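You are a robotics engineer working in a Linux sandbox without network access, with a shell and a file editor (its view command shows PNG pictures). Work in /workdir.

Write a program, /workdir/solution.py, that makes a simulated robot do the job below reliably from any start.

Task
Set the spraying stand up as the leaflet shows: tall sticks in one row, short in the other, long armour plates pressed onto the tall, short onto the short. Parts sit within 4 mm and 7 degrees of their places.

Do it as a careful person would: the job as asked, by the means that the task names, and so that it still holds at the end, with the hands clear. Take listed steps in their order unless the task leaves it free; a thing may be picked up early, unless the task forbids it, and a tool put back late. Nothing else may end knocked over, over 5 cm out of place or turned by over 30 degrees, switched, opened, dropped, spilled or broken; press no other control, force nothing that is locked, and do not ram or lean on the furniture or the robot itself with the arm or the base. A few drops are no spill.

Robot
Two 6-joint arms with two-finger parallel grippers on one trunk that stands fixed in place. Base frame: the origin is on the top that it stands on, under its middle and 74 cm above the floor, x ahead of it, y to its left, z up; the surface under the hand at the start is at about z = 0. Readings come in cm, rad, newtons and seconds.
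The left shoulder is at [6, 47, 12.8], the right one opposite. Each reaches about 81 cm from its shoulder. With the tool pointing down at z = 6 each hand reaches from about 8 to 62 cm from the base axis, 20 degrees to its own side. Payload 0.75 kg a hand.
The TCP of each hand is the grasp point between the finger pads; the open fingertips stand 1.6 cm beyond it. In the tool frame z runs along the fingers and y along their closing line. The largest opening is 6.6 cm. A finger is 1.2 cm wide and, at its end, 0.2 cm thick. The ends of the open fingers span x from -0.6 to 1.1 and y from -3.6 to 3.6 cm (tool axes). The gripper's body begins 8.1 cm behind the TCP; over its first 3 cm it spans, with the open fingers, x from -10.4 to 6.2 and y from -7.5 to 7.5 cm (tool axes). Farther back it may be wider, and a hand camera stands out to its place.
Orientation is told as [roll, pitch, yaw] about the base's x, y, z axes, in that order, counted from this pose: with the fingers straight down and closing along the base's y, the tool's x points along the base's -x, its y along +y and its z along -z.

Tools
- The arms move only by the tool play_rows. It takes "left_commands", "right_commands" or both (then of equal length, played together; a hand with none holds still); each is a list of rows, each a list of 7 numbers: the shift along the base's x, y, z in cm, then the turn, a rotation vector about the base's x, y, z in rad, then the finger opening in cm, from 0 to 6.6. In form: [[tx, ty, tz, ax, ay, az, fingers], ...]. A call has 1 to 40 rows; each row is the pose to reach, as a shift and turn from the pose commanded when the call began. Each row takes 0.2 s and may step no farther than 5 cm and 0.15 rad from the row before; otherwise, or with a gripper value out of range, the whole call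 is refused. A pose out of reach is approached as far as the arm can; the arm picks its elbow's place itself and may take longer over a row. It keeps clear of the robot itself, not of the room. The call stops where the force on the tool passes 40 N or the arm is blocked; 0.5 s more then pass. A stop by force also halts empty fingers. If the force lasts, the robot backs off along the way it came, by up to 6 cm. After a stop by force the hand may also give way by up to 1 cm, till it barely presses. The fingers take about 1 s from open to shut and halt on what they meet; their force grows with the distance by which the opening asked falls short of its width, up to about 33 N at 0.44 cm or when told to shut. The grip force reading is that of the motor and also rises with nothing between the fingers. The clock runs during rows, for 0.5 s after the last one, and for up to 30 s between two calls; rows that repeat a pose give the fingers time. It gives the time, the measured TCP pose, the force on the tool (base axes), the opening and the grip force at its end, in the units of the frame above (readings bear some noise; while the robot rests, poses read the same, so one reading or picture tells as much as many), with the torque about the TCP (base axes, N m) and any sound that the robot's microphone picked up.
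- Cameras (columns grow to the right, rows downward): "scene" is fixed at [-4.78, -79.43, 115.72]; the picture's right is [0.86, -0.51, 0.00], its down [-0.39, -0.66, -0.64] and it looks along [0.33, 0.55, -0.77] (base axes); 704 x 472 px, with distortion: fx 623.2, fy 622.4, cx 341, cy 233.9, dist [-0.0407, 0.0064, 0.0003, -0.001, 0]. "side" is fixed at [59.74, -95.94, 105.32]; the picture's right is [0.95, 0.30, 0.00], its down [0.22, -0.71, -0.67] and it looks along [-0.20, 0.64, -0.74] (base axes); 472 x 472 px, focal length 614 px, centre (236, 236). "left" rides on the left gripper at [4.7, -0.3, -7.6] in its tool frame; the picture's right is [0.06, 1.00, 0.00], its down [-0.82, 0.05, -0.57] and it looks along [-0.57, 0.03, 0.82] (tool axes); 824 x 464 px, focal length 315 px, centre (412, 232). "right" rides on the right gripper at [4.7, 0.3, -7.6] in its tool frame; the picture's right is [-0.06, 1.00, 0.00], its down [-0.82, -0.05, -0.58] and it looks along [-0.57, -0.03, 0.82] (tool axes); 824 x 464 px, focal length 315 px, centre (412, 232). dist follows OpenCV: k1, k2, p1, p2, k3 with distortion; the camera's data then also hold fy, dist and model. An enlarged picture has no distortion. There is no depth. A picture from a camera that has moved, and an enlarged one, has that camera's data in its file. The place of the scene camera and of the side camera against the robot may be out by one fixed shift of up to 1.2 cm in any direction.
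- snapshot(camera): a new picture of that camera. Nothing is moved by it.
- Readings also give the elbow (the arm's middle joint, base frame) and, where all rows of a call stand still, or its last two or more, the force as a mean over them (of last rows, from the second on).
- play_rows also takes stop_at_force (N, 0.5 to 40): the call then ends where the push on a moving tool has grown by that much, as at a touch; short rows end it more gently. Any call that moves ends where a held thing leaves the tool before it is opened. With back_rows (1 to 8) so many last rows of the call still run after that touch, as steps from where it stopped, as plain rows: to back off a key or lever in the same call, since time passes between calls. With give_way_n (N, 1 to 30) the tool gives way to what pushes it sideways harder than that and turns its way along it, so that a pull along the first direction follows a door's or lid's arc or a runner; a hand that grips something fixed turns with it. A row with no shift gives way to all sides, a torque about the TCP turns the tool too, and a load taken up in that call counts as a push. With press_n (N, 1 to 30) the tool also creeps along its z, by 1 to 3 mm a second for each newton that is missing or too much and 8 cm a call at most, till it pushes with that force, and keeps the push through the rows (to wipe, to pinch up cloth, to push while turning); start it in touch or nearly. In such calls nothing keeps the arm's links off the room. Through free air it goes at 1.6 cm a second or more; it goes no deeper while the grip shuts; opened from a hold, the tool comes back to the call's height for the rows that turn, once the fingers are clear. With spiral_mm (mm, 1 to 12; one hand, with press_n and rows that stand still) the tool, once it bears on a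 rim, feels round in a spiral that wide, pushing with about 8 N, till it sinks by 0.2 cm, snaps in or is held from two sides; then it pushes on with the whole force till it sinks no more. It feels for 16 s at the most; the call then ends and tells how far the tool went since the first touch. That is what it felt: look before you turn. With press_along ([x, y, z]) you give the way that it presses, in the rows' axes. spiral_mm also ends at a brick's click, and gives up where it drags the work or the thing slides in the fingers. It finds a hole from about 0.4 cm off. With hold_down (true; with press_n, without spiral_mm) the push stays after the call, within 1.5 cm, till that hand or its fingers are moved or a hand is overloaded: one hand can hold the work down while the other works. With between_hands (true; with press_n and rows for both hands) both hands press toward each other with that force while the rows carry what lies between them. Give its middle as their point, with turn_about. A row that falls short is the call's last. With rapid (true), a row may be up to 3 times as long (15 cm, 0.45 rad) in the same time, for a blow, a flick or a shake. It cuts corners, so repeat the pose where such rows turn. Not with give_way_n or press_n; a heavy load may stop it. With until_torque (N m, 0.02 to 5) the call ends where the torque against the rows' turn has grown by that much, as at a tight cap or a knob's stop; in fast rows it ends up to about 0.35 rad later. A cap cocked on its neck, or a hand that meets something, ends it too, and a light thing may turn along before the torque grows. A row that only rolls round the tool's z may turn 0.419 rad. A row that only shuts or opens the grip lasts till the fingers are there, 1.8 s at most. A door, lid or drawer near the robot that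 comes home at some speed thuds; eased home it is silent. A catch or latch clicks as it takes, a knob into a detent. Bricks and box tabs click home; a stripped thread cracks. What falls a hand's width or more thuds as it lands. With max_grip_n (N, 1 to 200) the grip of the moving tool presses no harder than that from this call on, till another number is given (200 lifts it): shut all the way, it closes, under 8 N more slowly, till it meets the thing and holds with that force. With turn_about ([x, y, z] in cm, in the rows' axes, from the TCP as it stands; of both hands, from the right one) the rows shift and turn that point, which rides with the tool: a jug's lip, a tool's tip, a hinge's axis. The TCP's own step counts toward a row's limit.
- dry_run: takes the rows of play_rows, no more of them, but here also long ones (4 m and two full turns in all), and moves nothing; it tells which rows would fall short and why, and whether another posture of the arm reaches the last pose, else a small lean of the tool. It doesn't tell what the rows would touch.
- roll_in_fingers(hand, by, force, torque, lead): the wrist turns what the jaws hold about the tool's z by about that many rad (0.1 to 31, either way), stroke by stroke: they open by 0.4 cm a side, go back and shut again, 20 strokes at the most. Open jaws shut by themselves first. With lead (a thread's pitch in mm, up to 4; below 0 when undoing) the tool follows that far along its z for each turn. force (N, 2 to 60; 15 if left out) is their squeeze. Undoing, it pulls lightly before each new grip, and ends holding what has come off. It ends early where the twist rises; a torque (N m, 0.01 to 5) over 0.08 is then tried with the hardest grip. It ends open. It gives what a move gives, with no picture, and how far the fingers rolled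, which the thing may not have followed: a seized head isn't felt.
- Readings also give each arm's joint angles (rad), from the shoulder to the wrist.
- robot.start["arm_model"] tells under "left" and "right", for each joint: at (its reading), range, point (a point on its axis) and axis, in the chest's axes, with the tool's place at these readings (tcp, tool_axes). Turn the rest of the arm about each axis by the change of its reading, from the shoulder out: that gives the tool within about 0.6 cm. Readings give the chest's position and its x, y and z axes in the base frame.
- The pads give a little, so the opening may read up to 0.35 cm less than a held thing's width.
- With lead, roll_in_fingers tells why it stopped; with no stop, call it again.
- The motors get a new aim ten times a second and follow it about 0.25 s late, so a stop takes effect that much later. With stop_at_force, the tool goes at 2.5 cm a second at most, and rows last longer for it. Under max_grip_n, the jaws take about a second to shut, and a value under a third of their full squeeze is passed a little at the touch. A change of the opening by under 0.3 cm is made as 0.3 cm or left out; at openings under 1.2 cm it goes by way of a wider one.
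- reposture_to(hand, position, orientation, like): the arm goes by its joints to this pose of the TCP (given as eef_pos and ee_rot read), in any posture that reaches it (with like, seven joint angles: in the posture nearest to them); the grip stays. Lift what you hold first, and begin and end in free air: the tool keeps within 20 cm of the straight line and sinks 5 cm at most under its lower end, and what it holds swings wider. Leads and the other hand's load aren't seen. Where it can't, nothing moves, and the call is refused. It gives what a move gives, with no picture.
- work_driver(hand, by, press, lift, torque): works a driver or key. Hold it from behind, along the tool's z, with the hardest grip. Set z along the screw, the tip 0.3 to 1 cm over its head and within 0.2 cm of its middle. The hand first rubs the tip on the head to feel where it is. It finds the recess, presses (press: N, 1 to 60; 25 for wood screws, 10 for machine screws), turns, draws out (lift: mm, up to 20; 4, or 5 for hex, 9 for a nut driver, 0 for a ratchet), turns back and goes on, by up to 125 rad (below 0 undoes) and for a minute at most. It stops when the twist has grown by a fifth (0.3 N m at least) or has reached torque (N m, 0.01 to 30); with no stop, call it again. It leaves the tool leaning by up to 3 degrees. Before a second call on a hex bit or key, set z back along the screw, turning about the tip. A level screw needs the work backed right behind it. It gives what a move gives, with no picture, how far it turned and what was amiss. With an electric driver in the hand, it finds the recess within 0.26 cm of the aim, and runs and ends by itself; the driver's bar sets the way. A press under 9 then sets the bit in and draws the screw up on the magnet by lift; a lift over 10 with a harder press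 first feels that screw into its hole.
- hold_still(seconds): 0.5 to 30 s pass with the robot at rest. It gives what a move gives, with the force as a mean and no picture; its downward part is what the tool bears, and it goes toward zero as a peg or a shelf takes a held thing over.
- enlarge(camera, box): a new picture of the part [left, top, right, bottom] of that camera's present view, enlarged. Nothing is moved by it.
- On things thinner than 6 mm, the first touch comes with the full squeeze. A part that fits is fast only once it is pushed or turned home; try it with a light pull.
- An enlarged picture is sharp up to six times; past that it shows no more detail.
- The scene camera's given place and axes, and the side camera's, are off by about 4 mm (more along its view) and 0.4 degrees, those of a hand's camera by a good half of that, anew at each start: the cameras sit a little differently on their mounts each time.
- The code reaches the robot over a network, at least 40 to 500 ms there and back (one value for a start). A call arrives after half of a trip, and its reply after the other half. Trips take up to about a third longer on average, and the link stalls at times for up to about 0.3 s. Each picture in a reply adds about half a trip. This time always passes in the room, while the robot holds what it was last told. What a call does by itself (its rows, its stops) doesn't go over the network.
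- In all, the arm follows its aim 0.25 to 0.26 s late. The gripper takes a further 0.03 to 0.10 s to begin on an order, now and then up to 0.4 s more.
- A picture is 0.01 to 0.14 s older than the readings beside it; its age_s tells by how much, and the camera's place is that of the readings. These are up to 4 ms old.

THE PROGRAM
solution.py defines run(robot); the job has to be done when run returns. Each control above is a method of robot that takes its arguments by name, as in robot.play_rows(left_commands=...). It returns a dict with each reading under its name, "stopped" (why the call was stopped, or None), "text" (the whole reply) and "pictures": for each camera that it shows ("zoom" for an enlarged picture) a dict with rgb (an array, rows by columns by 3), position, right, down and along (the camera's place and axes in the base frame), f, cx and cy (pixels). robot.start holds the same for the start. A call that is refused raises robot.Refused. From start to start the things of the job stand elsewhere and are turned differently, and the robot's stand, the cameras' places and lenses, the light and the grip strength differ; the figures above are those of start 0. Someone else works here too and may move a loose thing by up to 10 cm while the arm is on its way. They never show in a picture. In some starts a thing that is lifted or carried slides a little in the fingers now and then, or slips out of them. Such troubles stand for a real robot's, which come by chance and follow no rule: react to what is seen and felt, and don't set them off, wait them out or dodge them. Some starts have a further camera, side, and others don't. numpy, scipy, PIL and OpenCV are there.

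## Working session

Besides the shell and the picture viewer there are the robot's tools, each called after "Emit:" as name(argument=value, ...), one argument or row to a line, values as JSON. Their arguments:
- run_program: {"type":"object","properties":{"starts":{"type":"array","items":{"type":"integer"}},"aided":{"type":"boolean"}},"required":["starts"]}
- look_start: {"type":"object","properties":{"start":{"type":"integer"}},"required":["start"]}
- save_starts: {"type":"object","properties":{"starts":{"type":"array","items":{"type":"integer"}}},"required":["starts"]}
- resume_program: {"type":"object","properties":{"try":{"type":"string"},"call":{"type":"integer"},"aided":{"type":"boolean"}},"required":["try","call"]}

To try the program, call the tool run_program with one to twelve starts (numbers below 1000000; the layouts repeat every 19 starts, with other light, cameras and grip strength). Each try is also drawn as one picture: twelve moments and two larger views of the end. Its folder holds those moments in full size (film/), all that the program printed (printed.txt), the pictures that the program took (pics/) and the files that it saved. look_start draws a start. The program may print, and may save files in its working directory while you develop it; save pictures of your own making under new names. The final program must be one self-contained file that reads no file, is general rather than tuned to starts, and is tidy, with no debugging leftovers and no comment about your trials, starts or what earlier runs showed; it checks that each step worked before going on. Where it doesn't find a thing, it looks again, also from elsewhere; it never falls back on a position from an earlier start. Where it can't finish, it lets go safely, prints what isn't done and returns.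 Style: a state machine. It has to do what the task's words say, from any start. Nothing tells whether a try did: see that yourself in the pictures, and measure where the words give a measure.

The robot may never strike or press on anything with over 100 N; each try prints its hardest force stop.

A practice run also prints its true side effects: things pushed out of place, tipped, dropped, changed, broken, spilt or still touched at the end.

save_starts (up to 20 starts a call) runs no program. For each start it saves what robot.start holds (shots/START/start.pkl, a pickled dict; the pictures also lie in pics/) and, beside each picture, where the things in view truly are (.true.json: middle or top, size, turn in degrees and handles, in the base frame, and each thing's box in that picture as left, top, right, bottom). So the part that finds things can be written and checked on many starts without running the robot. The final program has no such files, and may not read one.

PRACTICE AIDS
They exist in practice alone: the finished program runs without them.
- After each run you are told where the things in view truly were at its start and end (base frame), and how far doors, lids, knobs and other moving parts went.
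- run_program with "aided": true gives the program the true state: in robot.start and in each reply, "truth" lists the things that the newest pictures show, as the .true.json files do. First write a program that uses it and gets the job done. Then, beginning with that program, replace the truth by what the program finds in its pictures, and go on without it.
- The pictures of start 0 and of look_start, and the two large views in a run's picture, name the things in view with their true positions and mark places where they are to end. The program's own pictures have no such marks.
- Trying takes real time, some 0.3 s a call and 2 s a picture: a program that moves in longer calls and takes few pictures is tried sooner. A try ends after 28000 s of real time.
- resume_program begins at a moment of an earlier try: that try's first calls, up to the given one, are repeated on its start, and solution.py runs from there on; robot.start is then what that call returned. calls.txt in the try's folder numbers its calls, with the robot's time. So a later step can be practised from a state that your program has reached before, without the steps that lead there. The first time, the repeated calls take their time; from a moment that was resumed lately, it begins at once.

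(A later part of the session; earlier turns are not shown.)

```bash
cd /workdir && cat src/90_job.py
```

```text
# -------------------------------------------------------- the state machine

class State(enum.Enum):
    ORIENT = "calibrate the arms and find the fixtures"
    CHOOSE = "decide which part goes where next"
    SEARCH = "look for parts that are not accounted for"
    SHOVE = "push a lying stick to where the hand has room"
    APPROACH = "hover over the part and measure it"
    GRIP = "close the fingers on the part"
    CARRY = "bring the part over its place"
    ALIGN = "line the part up just above its place"
    INSERT = "put a stick into its hole"
    PRESS = "press a plate onto its stick"
    SET_DOWN = "lay a part on the mat"
    LAY_ASIDE = "get rid of a part that is held badly"
    RELEASE = "let go and draw back"
    CHECK = "see that the part is where it was put"
    THUMB = "press a stiff plate home with the shut fingers"
    TURN = "turn a mounted plate into line"
    INSPECT = "look over the whole stand"
    RECOVER = "get clear after a step went wrong"
    FINISH = "park the arms and report"


class Job:
    # Tool poses for the first looks, for the left arm: offset from the mat's middle, yaw and lean in degrees.
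    SURVEY = [((0, 37, 25), -90, -10), ((-8, 25, 22), 0, -15), ((-10, 20, 20), -180, -5),
              ((4, 17, 20), -70, 5), ((-6, 22, 17), -45, 20), ((6, 32, 20), 40, 0)]
    MAX_TROUBLES, MAX_SEARCHES, MAX_INSPECTIONS, MAX_STATES = 40, 14, 16, 1200
    MAX_FAILURES = 5
    MAX_TOUCH_UPS = {State.THUMB: 3, State.TURN: 12}
    MAX_SHOVES = 8
    SKEW_TOLERANCE = 3.5 * DEG

    def __init__(self, robot):
        self.robot = robot
        self.random = np.random.default_rng(0)
        self.balance = {name: white_balance(picture["rgb"]) for name, picture in robot.start["pictures"].items()}
        self.world = self.locator = self.arm = None
        self.leg = self.hold = self.place = self.goal = None
        self.twist, self.opening = np.eye(4), WIDE_OPEN
        self.troubles = self.searches = self.shoves = self.inspections = 0
        self.cleared, self.inspected, self.touch_ups = set(), set(), collections.Counter()

    def run(self):
        state = State.ORIENT
        for _ in range(self.MAX_STATES):
            state = self.step(state)
            if state is State.FINISH or self.troubles > self.MAX_TROUBLES:
                break
        if self.hold:
            self.step(State.LAY_ASIDE)
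        self.step(State.FINISH)

    def step(self, state):
        try:
            return getattr(self, state.name.lower())()
        except (Trouble, ValueError, self.robot.Refused) as trouble:
            print(f"Could not {state.value}: {trouble}")
            self.troubles += 1
            return State.FINISH if state is State.ORIENT else State.RECOVER

    # Looking and moving

    def look(self):
        name = self.arm.name
        picture = self.robot.snapshot(camera=name)["pictures"][name]
        if self.balance[name] is None:
            self.balance[name] = white_balance(picture["rgb"])
        view = View(picture, next(cast for cast in (self.balance[name], *self.balance.values()) if cast is not None))
        view.marks = self.locator.locate(self.arm, view)
        return view

    def try_travel(self, T, opening=None):
        """Takes the tool to the pose T, if there is a free way; empty fingers open so far."""
        arm = self.arm
        balls = self.hold.balls() if self.hold else hand_balls(max(arm.opening, opening))
        waypoints = Room(self.world, arm).path(arm.joints_for(T), balls)
        if waypoints is not None:
            arm.grip = arm.grip if self.hold else opening
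            arm.move(waypoints)
        return waypoints is not None

    def travel(self, T, opening=None):
        if not self.try_travel(T, opening):
            raise Trouble(f"there is no free way for the {self.arm.name} arm")

    def park(self):
        self.travel(pose(self.arm.kin.shoulder + (27, 0, 11), tool_rotation(0, 10 * DEG)), self.arm.grip)

    def use(self, arm):
        """Makes this arm the one at work; the other one waits at its own side."""
        if self.arm not in (None, arm):
            self.park()
        self.arm = arm

    def look_at(self, points, weights):
        vantage = find_vantage(self.world, points, weights, self.arm, self.random)
        if vantage is None:
            raise Trouble("no arm can get a view")
        self.use(vantage[0])
        self.travel(vantage[1], WIDE_OPEN)
        return self.look()

    def seek_mat(self):
        """Seeks the mat with the fixed cameras and, failing that, with those on the hands and in new pictures."""
        pictures = dict(self.robot.start["pictures"])
        for cameras in 2 * [("scene", "side"), ("left", "right")]:
            names = [name for name in cameras if self.balance.get(name) is not None]
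            mat = find_mat([View(pictures[name], self.balance[name]) for name in names]) if names else None
            if mat is not None:
                return mat
            pictures.update({name: self.robot.snapshot(camera=name)["pictures"][name] for name in names})
        raise Trouble("the mat does not show")

    def survey(self, arm, jitter):
        self.use(arm)
        views = []
        for shift, yaw, lean in self.SURVEY:
            position = self.world.mat[:3, 3] + np.multiply(shift, (1, arm.side, 1))
            position[:2] += self.random.uniform(-jitter, jitter, 2)
            self.travel(pose(position, tool_rotation(yaw * arm.side * DEG, lean * DEG)), WIDE_OPEN)
            views.append(self.look())
        return [view for view in views if view.marks]

    def find_fixtures(self, views):
        """Seeks the stand, the racks and the leaflet in these views; tells whether stand and racks are known now."""
        world = self.world
        if not self.locator.stand_known:
            stand = find_stand(views, world.mat)
            if stand is None:
                return False
            world.calibration.x[:3], self.locator.stand_known = stand, True
        for kind in (TALL_STICK, SHORT_STICK):
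            rack = None if kind in world.racks else find_rack(views, world.mat, kind)
            if rack is not None:
                world.add_rack(kind, rack, views)
        world.leaflet = find_leaflet(views, world.mat)
        return len(world.racks) == 2

    def measure_hold(self, strict=True):
        """Looks how the part sits in the fingers; unless strict, it is enough that they feel it."""
        view = self.look()
        if self.hold.lost or (not self.hold.measure(view, self.world) and strict):
            raise Trouble(f"the {self.hold.kind.name} does not show in the fingers")
        return view

    def place_pose(self):
        """The pose in which the held part is to be let go."""
        return (self.world.seat(*self.place.mount) if self.place.mount else self.place.T) @ self.twist

    def over_place(self, height):
        """The point so far above where the held part's foot is to end."""
        return apply(self.place_pose(), (height - self.hold.kind.half[2]) * EZ)

    def miss(self):
        """How far the held part's foot is beside its place, and how far above it."""
        gap = apply(self.arm.tool, self.hold.foot) - self.over_place(0)
        return np.linalg.norm(gap[:2]), gap[2]

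    def check_on_pin(self):
        """Looks whether the held plate sits squarely on its stick."""
        hold = self.hold
        self.world.scan(self.measure_hold())
        if self.miss()[1] < -0.4:
            self.world.strike_off((hold.kind.stick, self.place.mount[1]))
        if not self.world.is_ready(hold.kind, self.place):
            raise Trouble(f"the {hold.kind.name} finds no stick under it")
        if not is_near(self.arm.tool @ hold.T, self.place_pose(), 0.5, 10 * DEG):
            raise Trouble(f"the {hold.kind.name} does not go onto its pin")

    def bring_over(self, place):
        """Carries the held part over this place, if that is ready for it and in reach."""
        hold, room = self.hold, Room(self.world, self.arm)
        grasps = Grasps([(inv(hold.T), hold.width, 0.0, hold.firm)])
        reach = Reach([room], hold.kind, place, grasps, (0,) if place.mount or place.in_hole else hold.kind.SETTLING)
        reach.check(0, 0)
        if np.isinf(reach.best[0, 0]) or not self.world.is_ready(hold.kind, place):
            return False
        chosen, self.opening = reach.choices[0, 0]
        self.place, self.twist = place, inv(place.T) @ chosen
        return self.try_travel(shifted(chosen @ inv(hold.T), LIFT * EZ))

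    def reach_mounted(self, T):
        """Hovers over the mounted plate in question as if it had the pose T; returns the leg that grips it so."""
        part = self.world.mounted[self.place.mount]
        self.inspected.clear()
        self.leg = leg = find_handle(self.world, part, Place(T, in_hole=True))
        if leg is None:
            raise Trouble(f"the {part.kind.name} is out of reach")
        self.use(leg.arm)
        self.travel(backed(T @ leg.grasp, BACK_OFF), leg.opening)
        self.look()
        return leg

    # Choosing

    def blocked_later(self):
        """A leg that moves a plate from where the growing rows would wall it in, or None."""
        world, later = self.world, copy.copy(self.world)
        stand = Solids([(world.calibration.stand, (*STAND_HALF, STAND_TOP))])
        for part in world.loose:
            kind, earlier = part.kind, list(STEPS)[:list(STEPS).index(part.kind)]
            pending = {place.mount: Part(other, place.T) for other in earlier for place in world.open_places(other)}
            if isinstance(kind, Stick) or not pending or part in self.cleared or stand.distance(part.centre) > 5.9:
                continue
            later.loose = [other for other in world.loose if other.kind not in earlier]
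            later.mounted = {**world.mounted, **pending}
            now, then = (Planner(state, kind, [part]).route(state.resting_places(kind), direct=True)
                         for state in (world, later))
            if now and (then is None or then.cost > now.cost + 1.5) and part.failures < 3:
                return Planner(world, kind, [part]).route(world.resting_places(kind, upright=True)) or now
            self.cleared.add(part)
        return None

    def next_leg(self, kind):
        """The next leg towards the place that is begun or, else, the one that is hardest to fill."""
        world = self.world
        parts = [part for part in world.loose if part.kind is kind and part.failures < self.MAX_FAILURES]
        planner = Planner(world, kind, parts)
        places = [place for place in world.open_places(kind) if world.is_free(kind, place.T)]
        for choice in ([place for place in places if place.mount == self.goal], places):
            routes = [(leg, place) for place in choice for leg in [planner.route([place])] if leg]
            if routes:
                leg, place = max(routes, key=lambda route: route[0].cost)
                self.goal = place.mount
                return leg
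        for part in world.loose:
            if not all(world.is_free(kind, place.T, only=part) for place in world.open_places(kind)):
                return Planner(world, part.kind, [part]).route(world.resting_places(part.kind))
        return None

    def stuck_stick(self):
        """A lying stick that can be pushed along, or None."""
        return next((part for part in self.world.loose if isinstance(part.kind, Stick) and not part.upright
                     and find_shove(self.world, part)), None)

    def touch_up(self):
        """The state that sets right a mounted plate which is not home or not in line, or None."""
        for mount, part in self.world.mounted.items():
            needs = {State.THUMB: not part.home, State.TURN: abs(self.world.skew(mount)) > self.SKEW_TOLERANCE}
            for state, most in self.MAX_TOUCH_UPS.items():
                if isinstance(part.kind, Plate) and needs[state] and self.touch_ups[part, state] < most:
                    self.touch_ups[part, state] += 1
                    self.place = Place(self.world.seat(*mount), mount=mount)
                    return state
        return None

    # States

    def orient(self):
        mat = self.seek_mat()
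        calibration = Calibration(("left", "right"), np.r_[mat[:2, 3], 0])
        arms = [Arm(self.robot, name, calibration) for name in ("left", "right")]
        self.world, self.locator, self.arm = World(calibration, mat, arms), Locator(calibration, mat, arms), arms[1]
        views = {arm: [] for arm in arms}
        for turn, arm in enumerate(3 * arms):
            views[arm] = views[arm][-3:] + self.survey(arm, 3.0 * (turn > 1))
            seen = sum(views.values(), [])
            if min(map(len, views.values())) >= 3 and self.find_fixtures(seen):
                self.world.suspect()
                for view in seen:
                    self.world.scan(view)
                return State.CHOOSE
        raise Trouble("the stand or a rack of sticks does not show")

    def choose(self):
        world, self.leg = self.world, None
        kind = next((kind for kind in STEPS if world.open_places(kind)), None)
        state = self.touch_up()
        if state or kind is None:
            return state or State.INSPECT
        if any(world.missing(kind) > 0 for kind in STEPS) and self.searches < self.MAX_SEARCHES:
            return State.SEARCH
        self.leg = self.blocked_later() or self.next_leg(kind)
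        if self.leg:
            return State.APPROACH
        if self.shoves < self.MAX_SHOVES and self.stuck_stick():
            return State.SHOVE
        self.searches, self.troubles = 0, self.troubles + 5
        world.loose = [part for part in world.loose if part.kind.colour != kind.colour]
        world.suspect()
        raise Trouble(f"no {kind.name} is in sight and in reach")

    def search(self):
        world = self.world
        self.searches += 1
        doubtful = [part.centre + 0.7 * EZ for part in world.loose if isinstance(part.kind, Plate)
                    and part.best_scale < (17 if world.missing(part.kind) < 0 else 12)]
        world.scan(self.look_at(np.vstack([world.cells, *doubtful]), np.r_[world.unseen + 1e-6, [3.0] * len(doubtful)]))
        if all(world.missing(kind) <= 0 for kind in STEPS):
            self.searches = 0
        return State.CHOOSE

    def shove(self):
        world, part = self.world, self.stuck_stick()
        self.shoves += 1
        self.inspected.clear()
        arm, start, end = find_shove(world, part)
        self.use(arm)
        self.travel(backed(start, BACK_OFF), 0.0)
        before = part.T
        if not world.study(part, self.look()):
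            world.forget(part)
            raise Trouble(f"the {part.kind.name} does not show where it was")
        if is_near(before, part.T, 0.4, 5 * DEG):
            if arm.settle(start, TIPS) > 0.7:
                raise Trouble(f"the fingers do not get down behind the {part.kind.name}")
            self.searches = 0
            world.forget(part)
            arm.glide(end, speed=1.0)
            arm.glide(backed(arm.tool, BACK_OFF))
            world.scan(self.look())
        return State.CHOOSE

    def approach(self):
        leg, world = self.leg, self.world
        part, kind = leg.part, leg.part.kind
        part.failures += 0.4
        self.inspected.clear()
        self.use(leg.arm)
        for _ in range(3):
            hover = backed(part.T @ leg.grasp, BACK_OFF)
            self.travel(hover, leg.opening)
            view = self.look()
            if not world.study(part, view):
                world.forget(part)
                raise Trouble(f"the {kind.name} does not show where it was")
            world.scan(view)
            leg.opening = Room(world, self.arm, part).opening_for(part.T @ leg.grasp, leg.width)
            if part not in world.loose or part.kind is not kind or leg.opening is None:
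                break
            if is_near(hover, backed(part.T @ leg.grasp, BACK_OFF), 1.0, 8 * DEG):
                return State.GRIP
        return State.CHOOSE

    def grip(self):
        leg, arm, part = self.leg, self.arm, self.leg.part
        part.failures += 0.6
        arm.grip, before = leg.opening, part.T
        arm.glide(backed(part.T @ leg.grasp, 2.2))
        if not self.world.study(part, self.look()) or not is_near(before, part.T, 0.6, 10 * DEG):
            raise Trouble(f"the {part.kind.name} is not where it was")
        if arm.settle(part.T @ leg.grasp, Hold.PADS[:3, 3]) > 0.5:
            raise Trouble(f"the fingers do not get down to the {part.kind.name}")
        hold = Hold(arm, part, leg.width)
        arm.set_grip(0)
        if not leg.width - 0.45 < arm.opening < leg.width + 0.6:
            raise Trouble(f"the fingers closed to {arm.opening} cm on a {part.kind.name}")
        self.hold, self.place, self.twist = hold, leg.place, np.eye(4)
        self.world.loose.remove(part)
        if self.world.is_sunk(part.kind, part.T):
            arm.creep(hold.pinch, part.centre * [1, 1, 0] + (apply(arm.tool, hold.pinch)[2] + 1.2) * EZ, stride=0.65)
        for tool in Room(self.world, arm).way_up(hold, part.centre[2] + LIFT - apply(arm.tool, hold.T[:3, 3])[2]):
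            arm.glide(tool, speed=1.0)
        return State.CARRY

    def carry(self):
        hold, world, goal = self.hold, self.world, self.leg.place
        hold.attempts += 1
        if hold.attempts > 9:
            return State.LAY_ASIDE
        self.measure_hold(strict=False)
        places = [goal] + (world.open_places(hold.kind) if goal.mount else []) if hold.attempts <= 6 else []
        return State.ALIGN if any(map(self.bring_over, places + world.resting_places(hold.kind))) else State.LAY_ASIDE

    def align(self):
        hold, arm, place = self.hold, self.arm, self.place
        before = hold.T
        self.world.scan(self.measure_hold(strict=False))
        if not is_near(before, hold.T, 0.8, 8 * DEG) or not self.world.is_ready(hold.kind, place):
            return State.CARRY
        if not (place.mount or place.in_hole):
            return State.SET_DOWN
        if np.linalg.norm(offset(self.place_pose(), arm.tool @ hold.T)[3:]) > 2 * DEG or self.miss()[0] > 0.5:
            arm.glide(shifted(self.place_pose() @ inv(hold.T), (LIFT - 0.3) * EZ), speed=1.0)
        stick = isinstance(hold.kind, Stick)
        arm.creep(hold.foot, self.over_place(0.4 + (Stick.PEG if stick else Stick.PIN)), stride=0.7)
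        for _ in range(3):
            self.measure_hold()
            if self.miss()[0] < 0.17:
                return State.INSERT if stick else State.PRESS
            arm.trim(hold.foot, self.over_place(0))
        raise Trouble(f"the {hold.kind.name} does not come over its place")

    def insert(self):
        """The stick is led all the way in; it is never let fall into its hole."""
        hold, arm = self.hold, self.arm
        self.world.calibration.loosen_stand()
        arm.creep(hold.foot, self.over_place(Stick.PEG - 0.8))
        self.measure_hold()
        aside, height = self.miss()
        if aside > 0.4 or height > Stick.PEG - 0.35:
            raise Trouble(f"the {hold.kind.name} misses its hole")
        arm.creep(hold.pinch, self.over_place(np.linalg.norm(hold.pinch - hold.foot) - 0.05))
        return State.RELEASE

    def press(self):
        hold, arm = self.hold, self.arm
        self.world.calibration.loosen_stand()
        arm.creep(hold.foot, self.over_place(0))
        if not hold.snapped:
            self.check_on_pin()
            for _ in arm.push(hold.foot, self.over_place(0.25)[2], (6, 9, 12, 15, 18, 20, 22, 24, 26)):
                if hold.snapped or not -0.45 < self.miss()[1] < 0.65:
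                    break
            arm.relax()
        if not hold.snapped:
            self.check_on_pin()
        hold.part.home = hold.snapped
        return State.RELEASE

    def set_down(self):
        self.arm.settle(shifted(self.place_pose() @ inv(self.hold.T), 0.08 * EZ), self.hold.T[:3, 3])
        return State.RELEASE

    def lay_aside(self):
        arm, hold = self.arm, self.hold
        tool = next((tool for tool in find_drops(self.world, hold) if self.try_travel(shifted(tool, LIFT * EZ))), None)
        self.look()
        if tool is None:
            below = [shifted(arm.tool, -depth * EZ) for depth in np.arange(0, 30, 0.2)]
            gaps = np.minimum(*Room(self.world, arm).gaps(arm.joints_for(below), hold.balls()))
            tool = below[np.argmin(gaps > 0.2)]
        arm.settle(tool, hold.T[:3, 3])
        arm.set_grip(arm.opening + 1.5)
        self.hold, self.searches = None, 0
        self.world.suspect(apply(arm.tool, hold.T[:3, 3]))
        arm.glide(backed(arm.tool, BACK_OFF))
        self.world.scan(self.look())
        return State.CHOOSE

    def release(self):
        arm, part, place = self.arm, self.hold.part, self.place
        self.hold = self.leg = None
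        part.T, part.sights, part.failures = place.T, [], 0
        if place.mount:
            self.world.mounted[place.mount] = part
        else:
            self.world.loose.append(part)
        arm.set_grip(self.opening)
        arm.glide(backed(arm.tool, BACK_OFF))
        return State.CHECK

    def check(self):
        view = self.look()
        if self.place.mount:
            self.world.verify(self.place.mount, view)
        self.world.scan(view)
        return State.CHOOSE

    def thumb(self):
        leg = self.reach_mounted(self.place.T)
        arm, part, seat, snaps = self.arm, leg.part, self.world.seat(*self.place.mount), self.arm.snaps
        arm.set_grip(0)
        tool, top = seat @ leg.grasp, apply(seat, part.kind.half * EZ)
        tip = min(finger_corners(0, 1, FINGER[:1])[::2], key=lambda corner: apply(tool, corner)[2])
        arm.glide(shifted(tool, top + 1.4 * EZ - apply(tool, tip)), speed=1.0)
        arm.trim(tip, top)
        arm.creep(tip, top + 0.6 * EZ)
        if np.linalg.norm((apply(arm.tool, tip) - top)[:2]) > 0.35:
            raise Trouble(f"the fingers do not come over the {part.kind.name}")
        try:
            for _ in arm.push(tip, top[2] + 0.2, range(8, 37, 4)):
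                if arm.snaps > snaps or apply(arm.tool, tip)[2] < top[2] - 0.6:
                    break
            arm.relax()
        finally:
            part.home = arm.snaps > snaps
        arm.glide(shifted(backed(arm.tool, BACK_OFF - 2), EZ))
        arm.set_grip(WIDE_OPEN)
        return State.CHECK

    def turn(self):
        """Fingers that shut on a plate's sides turn it, with its stick, into line with themselves."""
        mount = self.place.mount
        skew = self.world.skew(mount)
        twist = flat_pose(0, 0, skew - np.clip(skew, -20 * DEG, 20 * DEG))
        leg = self.reach_mounted(self.place.T @ twist)
        arm, aim = self.arm, self.world.seat(*mount) @ twist
        arm.glide(backed(aim @ leg.grasp, 2.2))
        if arm.settle(aim @ leg.grasp, Hold.PADS[:3, 3]) > 0.4:
            raise Trouble(f"the fingers do not get round the {leg.part.kind.name}")
        arm.set_grip(0)
        arm.set_grip(leg.opening)
        leg.part.T = aim
        arm.glide(backed(arm.tool, BACK_OFF))
        return State.CHECK

    def inspect(self):
        world = self.world
        waiting = [mount for mount in world.mounted if isinstance(mount[0], Plate) and mount not in self.inspected]
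        if not waiting or self.inspections >= self.MAX_INSPECTIONS:
            return State.FINISH
        self.inspections += 1
        tops = np.array([world.seat(*mount)[:3, 3] + 0.8 * EZ for mount in waiting])
        view = self.look_at(tops, np.ones(len(tops)))
        self.inspected.update(mount for mount in waiting if world.verify(mount, view))
        return State.CHOOSE

    def recover(self):
        arm, hold = self.arm, self.hold
        if hold and not hold.lost:
            aside, height = self.miss()
            if hold.snapped and self.place.mount and aside < 2 and height < 1:
                hold.part.home = True
                return State.RELEASE
            if aside < 2 and height < LIFT - 0.5:
                arm.creep(hold.foot, apply(arm.tool, hold.foot) + (LIFT - max(height, 0)) * EZ)
            return State.CARRY
        if hold:
            self.hold, self.searches = None, 0
            self.world.suspect(arm.tool[:3, 3])
        elif self.leg:
            self.world.failed_grasps.append((self.leg.arm, self.leg.part.T @ self.leg.grasp))
        arm.set_grip(max(arm.opening + 1.0, 3.0))
        hemmed_in = np.minimum(*Room(self.world, arm).gaps(arm.q, hand_balls(arm.opening))) < 1.5
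        if hemmed_in and arm.kin.comfort(arm.joints_for(backed(arm.tool, 4.0))) > 0:
            arm.glide(backed(arm.tool, 4.0))
        self.world.scan(self.look())
        return State.CHOOSE

    def finish(self):
        mounted = self.world.mounted if self.world else {}
        undone = [f"{kind.name} {hole % 4 + 1}" for kind, holes in STEPS.items() for hole in holes
                  if (kind, hole) not in mounted or (isinstance(kind, Plate) and not (
                      mounted[kind, hole].home and abs(self.world.skew((kind, hole))) < 7 * DEG))]
        print("Not done: " + ", ".join(undone) if undone else "The stand is set up.")
        if self.arm:
            self.park()
        return State.FINISH


def run(robot):
    Job(robot).run()
```

```bash
cd /workdir && cat src/70_plan.py
```

```text
# ----------------------------------------------------------------- planning

BACK_OFF, LIFT = 5.0, 3.2
MARGINS, MARGIN_COSTS = (0.75, 0.4, 0.25), (0.0, 0.5, 2.0)


def corridor(tools):
    """Round each grasp: the poses that the open hand passes, then those of the laden one."""
    return np.array([tools, backed(tools, BACK_OFF / 2), backed(tools, BACK_OFF),
                     shifted(tools, LIFT / 2 * EZ), shifted(tools, LIFT * EZ)])


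class Room:
    """The free space round one arm."""

    def __init__(self, world, arm, without=None):
        self.arm = arm
        grounds = world.grounds()
        table, (mat, half) = grounds[:2]
        self.floor = Solids([table, (mat, np.add(half, (0.25, 0.25, 0)))])
        self.things = Solids(grounds[2:] + world.fixtures() + world.part_boxes(without))
        self.parts, self.guards = Solids(world.part_boxes(without)), Solids(world.guards())

    def gaps(self, q, balls):
        """For each posture, how far these balls of the hand keep from the floor and from all else."""
        tools, joints = self.arm.bones(q)
        elbow, wrist = joints[..., 1:2, :], joints[..., 2:, :]
        centres, as_read = (balls[:, :3] @ T[..., :3, :3].swapaxes(-1, -2) + T[..., None, :3, 3]
                            for T in (tools, self.arm.kin.forward(q)))
        forearm = wrist + np.array([[0.2], [0.4], [0.6]]) * (elbow - wrist)
        jutting = (balls[:, 3] > 1) & (np.hypot(balls[:, 0], balls[:, 1]) > 4)
        own = np.linalg.norm(centres[..., jutting, None, :] - forearm[..., None, :, :], axis=-1).min(-1)
        own = np.minimum((own - balls[jutting, 3] - 2.5).min(-1),
                         (self.guards.distance(as_read) - balls[:, 3]).min(-1) + 0.7)
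        others = np.minimum((self.things.distance(centres) - balls[:, 3]).min(-1),
                            self.things.distance(forearm).min(-1) - 3.5)
        return (self.floor.distance(centres) - balls[:, 3]).min(-1), np.minimum(others, own)

    def strain(self, tools, widths):
        """What it costs the arm to take these grasps, as if nothing stood in the way; inf where it can't."""
        tilt = np.arccos(np.clip(-tools[..., 2, 2], -1, 1))
        use = tilt < 63 * DEG
        cost = np.full(use.shape, np.inf)
        if use.any():
            tips = np.vstack([finger_corners(0, side, FINGER[:1]) for side in (-1, 1)])
            spread = np.broadcast_to(widths, use.shape)[use, None, None] / 2 + MARGINS[1]
            tips = tips + spread * np.outer(np.repeat([-1, 1], 4), EY)
            tips = tips @ tools[use][:, :3, :3].swapaxes(1, 2) + tools[use][:, None, :3, 3]
            use[use] = self.floor.distance(tips).min(-1) > 0.06
        if use.any():
            q = self.arm.joints_for(corridor(tools[use])[::2])
            comfort = self.arm.kin.comfort(q).min(0)
            total = (1.5 * ramp(comfort, 0.35, 0.0) ** 2 + 0.15 * np.abs(q[0, :, 3]) + 0.1 * np.abs(q[0, :, 5])
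                     + 2.5 * ramp(tilt[use], 22 * DEG, 63 * DEG) ** 2)
            cost[use] = np.where(comfort > 0.03, total, np.inf)
        return cost

    def crowding(self, tools, width):
        """What the things near the hand add to the cost of these grasps, and how far to open for each."""
        def gap(q, opening):
            floor, others = self.gaps(q, hand_balls(opening))
            return np.minimum(np.where(floor > 0.03, 8 * floor, -1), others).min(0)

        q = self.arm.joints_for(corridor(tools))
        openings = np.minimum(width + 2 * np.array(MARGINS), WIDE_OPEN)
        gaps = np.minimum([gap(q[:3], opening) for opening in openings], gap(q[3:], width))
        costs = 2.5 * ramp(gaps, 1.4, 0.2) ** 2 + 24 * ramp(gaps, 0.25, -0.35) + np.c_[list(MARGIN_COSTS)]
        costs[~(gaps > -0.35)] = np.inf
        return costs.min(0), openings[costs.argmin(0)]

    def obscurity(self, tools, point):
        """From 0 to 1, how nearly other parts hide this point from the hand's camera while both come down."""
        line = point + np.linspace(0.25, 0.9, 12)[:, None, None] * ((tools @ self.arm.eye)[:, :3, 3] - point)
        return ramp(self.parts.distance(np.vstack([line + lift * EZ for lift in (0.8, 2.0)])).min(0), 0.6, 0.1)

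    def opening_for(self, tool, width):
        """How far to open for this one grasp; None if it can't be taken."""
        if np.isfinite(self.strain(tool[None], width)[0]):
            costs, openings = self.crowding(tool[None], width)
            if np.isfinite(costs[0]):
                return openings[0]
        return None

    def way_up(self, hold, rise):
        """Tool poses that lift a held part so far: straight up or, from under an overhang, aside first."""
        tool, ways = self.arm.tool, [(EZ * rise,)]
        ways += [(EZ, np.r_[aside, 1.2], np.r_[aside, rise]) for length in (1.5, 3.0) for aside in length * compass(12)]

        def merit(way):
            corners = np.vstack([0.8 * EZ, way, way[-1] + LIFT * EZ])
            shifts = np.vstack([np.linspace(a, b, 8) for a, b in zip(corners, corners[1:])])
            q = self.arm.joints_for([shifted(tool, shift) for shift in shifts])
            gaps = np.nan_to_num(self.gaps(q, hold.balls())[1], nan=-9.0)
            return min(gaps.min(), 0.5) + 0.3 * min(gaps[-8:].min(), 1.0) - 0.08 * np.linalg.norm(way[-1][:2])

        return [shifted(tool, shift) for shift in max(ways, key=merit)]

    def _leeway(self, waypoints, balls):
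        """By how much a path keeps the distance that is asked of it, and its least distance."""
        pieces = [np.linspace(a, b, int(np.abs(b - a).max() / 0.03) + 2) for a, b in zip(waypoints, waypoints[1:])]
        q = np.vstack(pieces)
        floor, others = self.gaps(q, balls)
        gaps = np.minimum(floor, others)
        way = 8 * np.r_[0, np.cumsum(np.abs(np.diff(q, axis=0)).max(1))]
        asked = np.minimum(np.minimum(gaps[0] + way, gaps[-1] + way[-1] - way) - 0.25, 2.0)
        return (gaps - asked).min(), gaps.min() - min(gaps[0], gaps[-1], 0.8)

    def _detours(self, start, goal):
        """Joint waypoints between two postures: the plainest first, then some at random."""
        kin, random = self.arm.kin, np.random.default_rng(0)
        up = np.eye(6)[1] * kin.signs[1]
        lifts = sorted(itertools.product((0, 0.12, 0.25, 0.45), repeat=2), key=sum)
        drawn_in = kin.inverse(pose(kin.shoulder + (30, 0, 14), tool_rotation(0, 15 * DEG)))
        ends = [np.r_[q[0], drawn_in[1:5], q[5]] for q in (start, goal)]
        yield from ([start + a * up, goal + b * up] for a, b in lifts)
        yield from ([start + a * up, *ends, goal + b * up] for a, b in lifts)
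        for _ in range(300):
            shares = np.sort(random.uniform(-0.3, 1.3, (2, 6)).clip(0, 1), 0)
            vias = start + shares * (goal - start) + random.normal(0, 0.15, (2, 6)) + random.uniform(0, 0.4) * up
            if kin.comfort(vias).min() > 0.03:
                yield [start + random.uniform(0, 0.15) * up, *vias, goal + random.uniform(0, 0.15) * up]

    def path(self, goal, balls):
        """Joint waypoints from where the arm is to the posture goal, or None."""
        start, best = self.arm.q, (-np.inf, None)
        if self.arm.kin.comfort(goal) < 0:
            return None
        for count, detour in enumerate(self._detours(start, goal)):
            waypoints = [start, *detour, goal]
            leeway, least = self._leeway(waypoints, balls)
            if least > -0.3 and leeway > best[0]:
                best = leeway, [b for a, b in zip(waypoints, waypoints[1:]) if np.any(a != b)] or [goal]
            if best[0] >= -0.01 * max(count - 30, 0):
                break
        return best[1]


class Reach:
    """What it costs each arm to hold a part with each grasp in one place; crowding is added when asked for."""
    UNCHECKED = 0.1

    def __init__(self, rooms, kind, place, grasps, settling=(0,)):
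        self.rooms, self.place, self.grasps = rooms, place, grasps
        self.base = apply(place.T, kind.hull[:, 2].min() * EZ)
        poses, extras = [], []
        for roll in settling:
            tipped = place.T @ pose(rotation=rot(EX * roll))
            rise = (np.abs(tipped[2, :3]) - np.abs(place.T[2, :3])) @ kind.half
            poses += list(shifted(tipped, rise * EZ) @ kind.SYMMETRIES)
            extras += [0.8 * (roll != 0)] * len(kind.SYMMETRIES)
        self.poses = np.array(poses)
        self.tools = self.poses[:, None] @ grasps.tools
        self.costs = np.array([room.strain(self.tools, grasps.widths) for room in rooms]) + np.c_[extras]
        if place.in_hole or place.mount:
            self.costs[..., ~grasps.firm] = np.inf
        self.best = self.costs.min(1) + self.UNCHECKED
        self.choices = {}

    def shun(self, part, failed_grasps):
        """Makes a part dearer by its failures, and most of all the grasps like those that failed."""
        self.costs += 1.5 * part.failures
        for arm, tool in failed_grasps:
            cosines = (np.einsum("...ij,ij->...", self.tools[..., :3, :3], tool[:3, :3]) - 1) / 2
            index = [room.arm for room in self.rooms].index(arm)
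            near = ramp(np.linalg.norm(self.tools[..., :3, 3] - tool[:3, 3], axis=-1), 4.0, 2.0)
            self.costs[index] += 4 * near * ramp(np.arccos(cosines.clip(-1, 1)), 40 * DEG, 5 * DEG)
        self.best = self.costs.min(1) + self.UNCHECKED

    def check(self, arm, grasp):
        """Works out the true cost; tells whether it was known before."""
        if (arm, grasp) in self.choices:
            return True
        costs = self.costs[arm, :, grasp]
        order = np.argsort(costs)[:max(1, min(12, np.isfinite(costs).sum()))]
        self.best[arm, grasp], self.choices[arm, grasp] = np.inf, None
        if np.isfinite(costs[order[0]]):
            crowding, openings = self.rooms[arm].crowding(self.tools[order, grasp], self.grasps.widths[grasp])
            if self.place.in_hole or self.place.mount:
                crowding += 1.5 * self.rooms[arm].obscurity(self.tools[order, grasp], self.base)
            k = np.argmin(costs[order] + crowding)
            self.best[arm, grasp] = costs[order[k]] + crowding[k]
            self.choices[arm, grasp] = self.poses[order[k]], openings[k]
        return False


@dataclass
class Leg:
    """One transfer of a part: by which arm and grasp (the tool in the part's axes), and where to."""
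    cost: float
    arm: Arm
    part: Part
    grasp: np.ndarray
    width: float
    opening: float
    place: Place


class Planner:
    """Finds the cheapest way for parts of one kind to their places, by way of resting places if need be."""
    LEG_COST = 2.0

    def __init__(self, world, kind, parts):
        self.world, self.kind, self.arms = world, kind, world.arms
        self.rooms = [Room(world, arm) for arm in self.arms]
        self.sources = []
        for part in parts:
            rooms = [Room(world, arm, part) for arm in self.arms]
            self.sources.append(Reach(rooms, kind, Place(part.T, part=part), kind.grasps))
            self.sources[-1].shun(part, world.failed_grasps)
        self.stages = None

    def _stage(self):
        places = self.world.resting_places(self.kind)
        self.stages = [(Reach(self.rooms, self.kind, place, self.kind.grasps, self.kind.SETTLING),
                        Reach(self.rooms, self.kind, place, self.kind.grasps)) for place in places]

    def _cheapest(self, goals, stages):
        """The cheapest chain of (reach, arm, grasp) by the costs as they are known so far, and its cost."""
        takes, puts = self.sources + [take for _, take in stages], goals + [put for put, _ in stages]
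        take = np.array([reach.best for reach in takes]) + self.kind.grasps.costs + self.LEG_COST
        put = np.array([reach.best for reach in puts])
        to_go = np.r_[np.zeros(len(goals)), np.full(len(stages), np.inf)]
        for _ in range(4):
            held = put + to_go[:, None, None]
            totals = (take + held.min(0)).reshape(len(takes), -1)
            to_go[len(goals):] = totals[len(self.sources):].min(1)
        index = totals[:len(self.sources)].min(1).argmin()
        cost, chain = totals[index].min(), []
        while np.isfinite(cost):
            arm, grasp = np.unravel_index(totals[index].argmin(), put.shape[1:])
            target = held[:, arm, grasp].argmin()
            chain += [(takes[index], arm, grasp), (puts[target], arm, grasp)]
            if target < len(goals):
                break
            index = target - len(goals) + len(self.sources)
        return cost, chain

    def _settled(self, goals, stages):
        while True:
            cost, chain = self._cheapest(goals, stages)
            if all([reach.check(arm, grasp) for reach, arm, grasp in chain]):
                return cost, chain

    def route(self, places, direct=False):
        """The first leg of the cheapest way to any of these places, or None."""
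        if not self.sources or not places:
            return None
        goals = [Reach(self.rooms, self.kind, place, self.kind.grasps) for place in places]
        cost, chain = self._settled(goals, [])
        if cost > 2 * self.LEG_COST + 1 and not direct:
            if self.stages is None:
                self._stage()
            cost, chain = self._settled(goals, [stage for stage in self.stages
                                                if all(np.linalg.norm(stage[0].place.T[:2, 3] - place.T[:2, 3]) > 1
                                                       for place in places if place.mount)])
        if not chain:
            return None
        (source, arm, grasp), (target, _, _) = chain[:2]
        taken, opening = source.choices[arm, grasp]
        part, grasps = source.place.part, self.kind.grasps
        return Leg(cost, self.arms[arm], part, inv(part.T) @ taken @ grasps.tools[grasp],
                   grasps.widths[grasp], opening, target.place)


def find_handle(world, part, place):
    """A leg that takes hold of a part as if it were in this place, or None."""
    grasps = part.kind.grasps
    reach = Reach([Room(world, arm, part) for arm in world.arms], part.kind, place, grasps)
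    reach.shun(part, world.failed_grasps)
    while True:
        arm, grasp = np.unravel_index(np.argmin(reach.best + grasps.costs), reach.best.shape)
        if np.isinf(reach.best[arm, grasp]):
            return None
        if reach.check(arm, grasp):
            taken, opening = reach.choices[arm, grasp]
            return Leg(reach.best[arm, grasp], world.arms[arm], part, inv(place.T) @ taken @ grasps.tools[grasp],
                       grasps.widths[grasp], opening, place)


def strokes(world, part, heading, behind, length):
    """Ways for the shut fingers to start so far behind a part's middle and push it: cost, arm, first and last pose."""
    random, count = np.random.default_rng(0), 1500
    tilts = random.normal(0, 20 * DEG, (count, 3)) * [1, 1, 0]
    turns = rot(tilts) @ rot(np.outer(random.uniform(-np.pi, np.pi, count), EZ)) @ tool_rotation(0)
    asides, ups = random.uniform(-0.45, 0.45, count), random.uniform(-0.2, 0.45, count)
    tips = part.centre - behind * heading + np.outer(asides, np.cross(EZ, heading)) + np.outer(ups, EZ)
    starts = np.array([pose(tip - R @ TIPS, R) for tip, R in zip(tips, turns)])
    ends = shifted(starts, length * heading)
    passed = np.array([shifted(starts, way * heading) for way in np.linspace(0, length, 5)]
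                      + [backed(T, BACK_OFF * share) for T in (starts, ends) for share in (0.5, 1.0)])
    for arm in world.arms:
        q = arm.joints_for(passed)
        use = np.flatnonzero(arm.kin.comfort(q).min(0) > 0.05)
        if len(use):
            floor, others = Room(world, arm, part).gaps(q[:, use], hand_balls(0))
            gaps = np.minimum(np.where(floor > 0, 0.5 + 5 * floor, -1), others).min(0)
            costs = 3 * ramp(gaps, 1.2, 0.0) ** 2 + np.linalg.norm(tilts[use], axis=1) + 2 * ramp(ups[use], 0, 0.45)
            yield from ((cost, arm, starts[k], ends[k]) for cost, gap, k in zip(costs, gaps, use) if gap > 0.2)


def find_shove(world, part):
    """The stroke that best brings a lying stick to where it can be taken, or at least away from the stand; or None."""
    kind, axis, options = part.kind, unit(part.T[:3, 2] * [1, 1, 0]), []
    things = Solids(world.grounds()[2:] + world.part_boxes(part))
    from_stand = part.centre - world.calibration.stand[:3, 3]
    pushes = [(axis, kind.half[2], 7.0), (axis, kind.half[2], 3.5), (np.cross(EZ, axis), kind.RADIUS, 1.1)]
    for (line, half, length), way in itertools.product(pushes, (-1, 1)):
        heading = way * line
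        swept = apply(part.T, kind.balls[:, :3]) + np.linspace(0, length, 8)[:, None, None] * heading
        if things.distance(swept).min() < 0.1:
            continue
        within_reach = find_handle(world, part, Place(shifted(part.T, length * heading))) is not None
        gain = np.linalg.norm(from_stand + length * heading) - np.linalg.norm(from_stand)
        if within_reach or (gain > 0 and line is axis):
            options += [((not within_reach) * (4 - 0.4 * gain) + cost, stroke)
                        for cost, *stroke in strokes(world, part, heading, half + 0.9, length + 0.55)]
    return min(options, key=lambda option: option[0])[1] if options else None


def find_drops(world, hold):
    """Tool poses, the best first, that bring a part down on a free spot of the mat, however it is held."""
    turns = np.array([pose(rotation=tool_rotation(yaw * DEG, lean * DEG))
                      for yaw in range(0, 360, 30) for lean in range(-50, 51, 10)])
    balls = hold.balls()
    lowest = (turns[:, 2, :3] @ balls[:, :3].T - balls[:, 3]).min(1)
    middles = turns[:, :3, :3] @ hold.T[:3, 3]
    room, drops = Room(world, hold.arm), []
    for spot in world.free_spots(hold.kind):
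        tools = shifted(turns, np.c_[spot[:2] - middles[:, :2], MAT_TOP + 0.15 - lowest])
        costs = room.strain(tools, hold.width) + 3 * (middles[:, 2] - lowest)
        usable = np.flatnonzero(np.isfinite(costs))
        if len(usable):
            costs[usable] += room.crowding(tools[usable], hold.width)[0]
            drops += [(costs[k], tools[k]) for k in np.argsort(costs)[:3] if np.isfinite(costs[k])]
    return [tool for _, tool in sorted(drops, key=lambda drop: drop[0])]


def find_vantage(world, points, weights, at_work, random):
    """The arm and the tool pose from which most of these weighted points show, or None."""
    count, solids, best = 400, world.solids(), (0.0, None)
    targets = points[random.choice(len(points), count, p=weights / weights.sum())]
    tools = np.array([pose(target, tool_rotation(random.uniform(-np.pi, np.pi), random.uniform(-15, 40) * DEG))
                      for target in targets])
    for arm in world.arms:
        camera = arm.camera_in_tool()
        aims = apply(camera, np.outer(random.uniform(16, 25, count), unit((0, -0.3, 1))))
        poses = shifted(tools, -np.einsum("nij,nj->ni", tools[:, :3, :3], aims))
        q = arm.joints_for(poses)
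        use = arm.kin.comfort(q) > 0.1
        poses, q, cameras = poses[use], q[use], poses[use] @ camera
        x, y, z = np.moveaxis((points - cameras[:, None, :3, 3]) @ cameras[:, :3, :3], -1, 0)
        clear_of_fingers = (y < -0.15 * z) | (np.abs(x) < 0.28 * z)
        worth = weights * (np.abs(x) < 1.15 * z) * (np.abs(y) < 0.65 * z) * clear_of_fingers
        worth *= ramp(z, 55, 20) * steepness(cameras[:, None, :3, 3], points) ** 2
        worth *= (1 + 0.3 * (arm is at_work)) / (1 + 0.08 * np.abs(q - arm.q).max(-1, keepdims=True))
        ranking = np.argsort(-worth.sum(1))[:40]
        if len(ranking):
            roomy = np.minimum(*Room(world, arm).gaps(q[ranking], hand_balls(WIDE_OPEN))) > 1.8
            for k in ranking[roomy][:12]:
                eye = cameras[k, :3, 3]
                score = np.sum(worth[k] * (solids.hit(eye, points - eye) > 0.95))
                best = max(best, (score, (arm, poses[k])), key=lambda entry: entry[0])
    return best[1]
```

```bash
cd /workdir && cat runs/043_start163/printed.txt | tail -80; echo ------; cat runs/043_start164/printed.txt | tail -80; cat dev/fault4.py; cat dev/dbg.py
```

```text
the long plate is not where it was
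the long plate does not go onto its pin
the left arm was stopped: stopped in row 4 (left hand): the held thing
fault 5 after 2 peg False [([34.4, 7.4, 3.6], 111)]
The stand is set up.
real 1781 cpu 208 troubles 3
------
the long plate does not show where it was
fault 3 after 1 peg False [([38.2, 14.8, 1.4], 90), ([47.2, -0.1, 0.6], 90)]
the tall stick does not show where it was
no tall stick is in sight and in reach
tall stick 4, long plate 3, long plate 4, short stick 1, short stick 2
real 882 cpu 174 troubles 20


class FaultJob(DevJob):
    """Practice only: leaves a bare stick leaning in its hole or on its peg, unknown to the program."""
    def __init__(s,robot):
        super().__init__(robot)
        s.g=np.random.default_rng(int(abs(robot.start['left_eef_pos'][0])*1000+abs(robot.start['right_eef_pos'][1])*100))
        s.kind=TALL_STICK if s.g.uniform()<0.6 else SHORT_STICK;s.plate=LONG_PLATE if s.kind is TALL_STICK else SHORT_PLATE
        s.after=int(s.g.integers(0,3));s.phase=0;s.peg=s.g.uniform()<0.2
        s.STOP=lambda s: s.phase==2 and not s.world.open_places(s.plate) and s.state is State.CHECK
    def odd(s): return [(t['centre'],t['tilt']) for t in s.robot.last.get('truth') or [] if 'stick' in t['name'] and (t['tilt']>5 or t['centre'][2] not in(6.5,6.4,5.0,4.9,6.1,4.6))]
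    def step(s,state):
        w=s.world
        if s.phase==0 and state is State.CHOOSE and not w.open_places(s.kind) and 4-len(w.open_places(s.plate))>=s.after:
            bare=[h for h in STEPS[s.kind] if (s.plate,h) not in w.mounted]
            s.mount=(s.kind,int(s.g.choice(bare)));s.victim=w.mounted.pop(s.mount);w.loose.append(s.victim);s.phase=1
            s.victim.T=w.seat(*s.mount)
            leg=Planner(w,s.kind,[s.victim]).route([Place(w.seat(*s.mount),mount=s.mount)],direct=True)
            if leg: s.leg=leg;return State.APPROACH
            s.phase=2;w.loose.remove(s.victim);w.mounted[s.mount]=s.victim
        if s.phase==1 and state is State.GRIP:
            keep=Room.way_up;Room.way_up=lambda *a:[]
            try: new=super().step(state)
            finally: Room.way_up=keep
            if new is not State.CARRY: return new
            s.phase=2;a=s.arm;mouth=apply(w.calibration.stand,HOLES[s.mount[1]]);room=Room(w,a);best=None
            if s.peg:
                a.glide(shifted(a.tool,1.0*EZ),speed=0.6);a.glide(shifted(a.tool,[-1.3,0,0]),speed=0.6)
                a.creep(s.hold.foot,mouth+[-1.3,0,0])
            else:
                for k in range(12):
                    ang=s.g.uniform(0,2*np.pi);ax=np.array([np.cos(ang),np.sin(ang),0])
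                    P=[pose(mouth,rot(ax*t*DEG))@pose(-mouth)@a.tool for t in (8,16,24)];q=a.joints_for(np.array(P))
                    if a.kin.comfort(q).min()<0.03: continue
                    g=min(room.gaps(q,hand_balls(2.5))[1].min(),0.8)
                    if best is None or g>best[0]: best=g,P
                for T in best[1]: a.glide(T,speed=0.6)
            a.set_grip(2.6);s.hold=s.leg=None;s.victim.T=w.seat(*s.mount);w.mounted[s.mount]=s.victim
            a.glide(backed(a.tool,5));s.look();builtins.print('fault',s.mount[1],'after',s.after,'peg',s.peg,s.odd());s.note('## DROP',s.odd())
            return State.CHOOSE
        return super().step(state)
DevJob=FaultJob
Job.MAX_TROUBLES=14


import pickle,time,traceback,builtins
np.set_printoptions(precision=2,suppress=True,linewidth=200)
class Spy:
    def __init__(s,robot): s.r=robot; s.calls=[]; s.start=robot.start; s.Refused=robot.Refused; s.last=robot.start
    def __getattr__(s,n):
        f=getattr(s.r,n)
        def g(**k):
            r=f(**k); s.last=r; s.calls.append((n,k,{a:b for a,b in r.items() if a not in('pictures','text')})); return r
        return g
class DevJob(Job):
    STOP=None
    def __init__(s,robot):
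        super().__init__(robot);s.log=[];s.f=open('trace.txt','w');s.state=None;s.t0=time.time()
    def note(s,*a): builtins.print(*a,file=s.f,flush=True)
    def step(s,state):
        s.state=state;t=time.process_time();n=len(s.robot.calls)
        new=super().step(state)
        x=''
        if state is State.CHOOSE and new is State.APPROACH:
            l=s.leg;x=f'{l.arm.name} {l.part.kind.name} {l.part.centre} z{l.part.T[:3,2]} w{l.width} -> {l.place.mount[1] if l.place.mount else l.place.T[:3,3]} cost {l.cost:.1f} z{(l.part.T@l.grasp)[:3,2]}'
        if state in(State.ORIENT,State.SEARCH) and s.world: x=str([s.world.missing(k) for k in STEPS])
        if s.hold and hasattr(s.hold,'fit'): x+=f' hold {s.hold.T[:3,3]} found {s.hold.fit.found:.2f} seen {s.hold.fit.seen:.2f} miss {np.array(s.miss())}'
        if state is State.CHECK and s.place.mount in s.world.mounted: x=str(offset(s.world.seat(*s.place.mount),s.world.mounted[s.place.mount].T)*[1,1,1,57,57,57])+str(s.world.mounted[s.place.mount].home)
        s.note(f"{state.name}>{new.name} call {n}-{len(s.robot.calls)} look {len(s.log)} t {s.robot.last.get('t')} cpu {time.process_time()-t:.1f} {x}")
        if s.STOP and s.STOP(s): return State.FINISH
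        return new
    def look(s):
        v=super().look();w=s.world;h=s.hold
        s.log.append(dict(state=s.state.name,call=len(s.robot.calls),arm=s.arm.name,T=v.T,tool=v.tool,q=s.arm.q,opening=s.arm.opening,marks=v.marks,stand=w.calibration.stand,mat=w.mat,bal=s.balance[s.arm.name],
            racks={k.name:r for k,r in w.racks.items()},leaflet=w.leaflet,loose=[(p.kind.name,p.T) for p in w.loose],mounted=[(k.name,i) for k,i in w.mounted],hold=h and (h.kind.name,h.T,h.width),
            target=s.leg and (s.leg.part.kind.name,s.leg.part.T),truth=s.robot.last.get('truth'),x=w.calibration.x.copy()))
        return v
def run(robot):
    global print
    job=DevJob(Spy(robot));count=[0]
    def print(*a):
        job.note('##',*a)
        if isinstance(a[0],str) and a[0].startswith(('Could','Not','The')):
            count[0]+=1
            if count[0]<4 or not a[0].startswith('Could'): builtins.print(str(a[0]).split(': ',1)[-1][:70])
    try: job.run()
    except Exception: builtins.print(traceback.format_exc()[-700:]);job.note(traceback.format_exc())
    finally:
        pickle.dump(job.log,open('log.pkl','wb'));pickle.dump(job.robot.calls,open('calls.pkl','wb'));job.f.close()
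        builtins.print('real',round(time.time()-job.t0),'cpu',round(time.process_time()),'troubles',job.troubles)
```

```bash
cd /workdir && grep -n "" runs/043_start163/trace.txt | sed -n '150,300p' | cut -c1-220
```

```text
150:GRIP>CARRY call 480-486 look 136 t 922.0 cpu 0.5 
151:CARRY>ALIGN call 486-488 look 137 t 925.5 cpu 0.1 
152:ALIGN>PRESS call 488-494 look 139 t None cpu 1.6 
153:PRESS>RELEASE call 494-500 look 140 t 942.3 cpu 1.2 
154:RELEASE>CHECK call 500-502 look 140 t 946.9 cpu 0.0 
155:CHECK>CHOOSE call 502-503 look 141 t None cpu 1.2 [-0.1   0.01 -0.15 -1.05 -1.8   0.72]True
156:CHOOSE>APPROACH call 503-503 look 141 t None cpu 2.2 right short plate [ 44.12 -37.42   1.44] z[ 0. -0.  1.] w1.8 -> 6 cost 6.9 z[-0.26  0.28 -0.92]
157:APPROACH>GRIP call 503-506 look 142 t None cpu 4.1 
158:GRIP>CARRY call 506-513 look 143 t 974.2 cpu 1.7 
159:CARRY>ALIGN call 513-515 look 144 t 979.7 cpu 0.1 
160:ALIGN>PRESS call 515-522 look 147 t None cpu 1.8 
161:PRESS>RELEASE call 522-529 look 148 t 998.1 cpu 1.5 
162:RELEASE>CHECK call 529-531 look 148 t 1003.2 cpu 0.0 
163:CHECK>CHOOSE call 531-532 look 149 t None cpu 1.3 [-0.03  0.03 -0.16 -0.15  0.15 -0.71]True
164:APPROACH>GRIP call 532-534 look 150 t None cpu 0.6 
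165:GRIP>CARRY call 534-547 look 151 t 1030.4 cpu 0.2 
166:## DROP [([34.4, 7.4, 3.6], 111)]
167:CHOOSE>APPROACH call 553-553 look 152 t None cpu 2.0 right short plate [ 43.8  -12.93   1.41] z[ 0.01 -0.01  1.  ] w3.0 -> [30.5   0.96  1.45] cost 8.1 z[ 0.05  0.38 -0.92]
168:APPROACH>GRIP call 553-555 look 153 t None cpu 3.3 
169:GRIP>CARRY call 555-563 look 154 t 1063.9 cpu 1.2 
170:CARRY>ALIGN call 563-565 look 155 t 1068.5 cpu 0.2 
171:ALIGN>SET_DOWN call 565-566 look 156 t None cpu 0.9 
172:SET_DOWN>RELEASE call 566-570 look 156 t 1076.4 cpu 0.0 
173:RELEASE>CHECK call 570-572 look 156 t 1080.6 cpu 0.0 
174:CHECK>CHOOSE call 572-573 look 157 t None cpu 1.1 
175:CHOOSE>APPROACH call 573-573 look 157 t None cpu 0.4 right short plate [30.61  0.83  1.44] z[-0. -0.  1.] w1.8 -> 5 cost 3.5 z[-0.11  0.07 -0.99]
176:APPROACH>GRIP call 573-575 look 158 t None cpu 0.7 
177:GRIP>CARRY call 575-583 look 159 t 1100.3 cpu 0.6 
178:CARRY>ALIGN call 583-585 look 160 t 1104.3 cpu 0.3 
179:ALIGN>PRESS call 585-590 look 162 t None cpu 0.7 
180:PRESS>RELEASE call 590-600 look 163 t 1124.2 cpu 1.2 
181:RELEASE>CHECK call 600-602 look 163 t 1128.8 cpu 0.0 
182:CHECK>CHOOSE call 602-603 look 164 t None cpu 0.3 [ 0.01  0.03 -0.02  0.07  0.96 -0.28]True
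183:CHOOSE>APPROACH call 603-603 look 164 t None cpu 3.1 right short plate [19.14 -6.45  0.86] z[-0.95  0.3   0.01] w3.0 -> [27.54 -4.07  1.45] cost 10.2 z[ 0.47 -0.14 -0.87]
184:APPROACH>GRIP call 603-605 look 165 t None cpu 1.4 
185:GRIP>CARRY call 605-614 look 166 t 1155.4 cpu 1.5 
186:CARRY>ALIGN call 614-617 look 167 t 1162.5 cpu 0.2 
187:ALIGN>SET_DOWN call 617-618 look 168 t None cpu 0.9 
188:SET_DOWN>RELEASE call 618-622 look 168 t 1170.6 cpu 0.0 
189:RELEASE>CHECK call 622-624 look 168 t 1174.8 cpu 0.0 
190:CHECK>CHOOSE call 624-625 look 169 t None cpu 0.4 
191:CHOOSE>APPROACH call 625-625 look 169 t None cpu 0.1 right short plate [27.35 -3.98  1.43] z[ 0. -0.  1.] w1.8 -> 4 cost 2.8 z[-0.  0. -1.]
192:APPROACH>GRIP call 625-627 look 170 t None cpu 0.8 
193:GRIP>CARRY call 627-633 look 171 t 1191.9 cpu 0.6 
194:CARRY>ALIGN call 633-635 look 172 t 1195.3 cpu 0.2 
195:ALIGN>PRESS call 635-644 look 175 t None cpu 0.7 
196:PRESS>RELEASE call 644-652 look 176 t 1215.7 cpu 0.4 
197:RELEASE>CHECK call 652-654 look 176 t 1220.7 cpu 0.0 
198:CHECK>CHOOSE call 654-655 look 177 t None cpu 2.0 [-0.03  0.05 -0.03 -1.01  0.92 -0.61]True
199:## The stand is set up.
200:FINISH>FINISH call 655-656 look 177 t 1227.0 cpu 0.0 
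```

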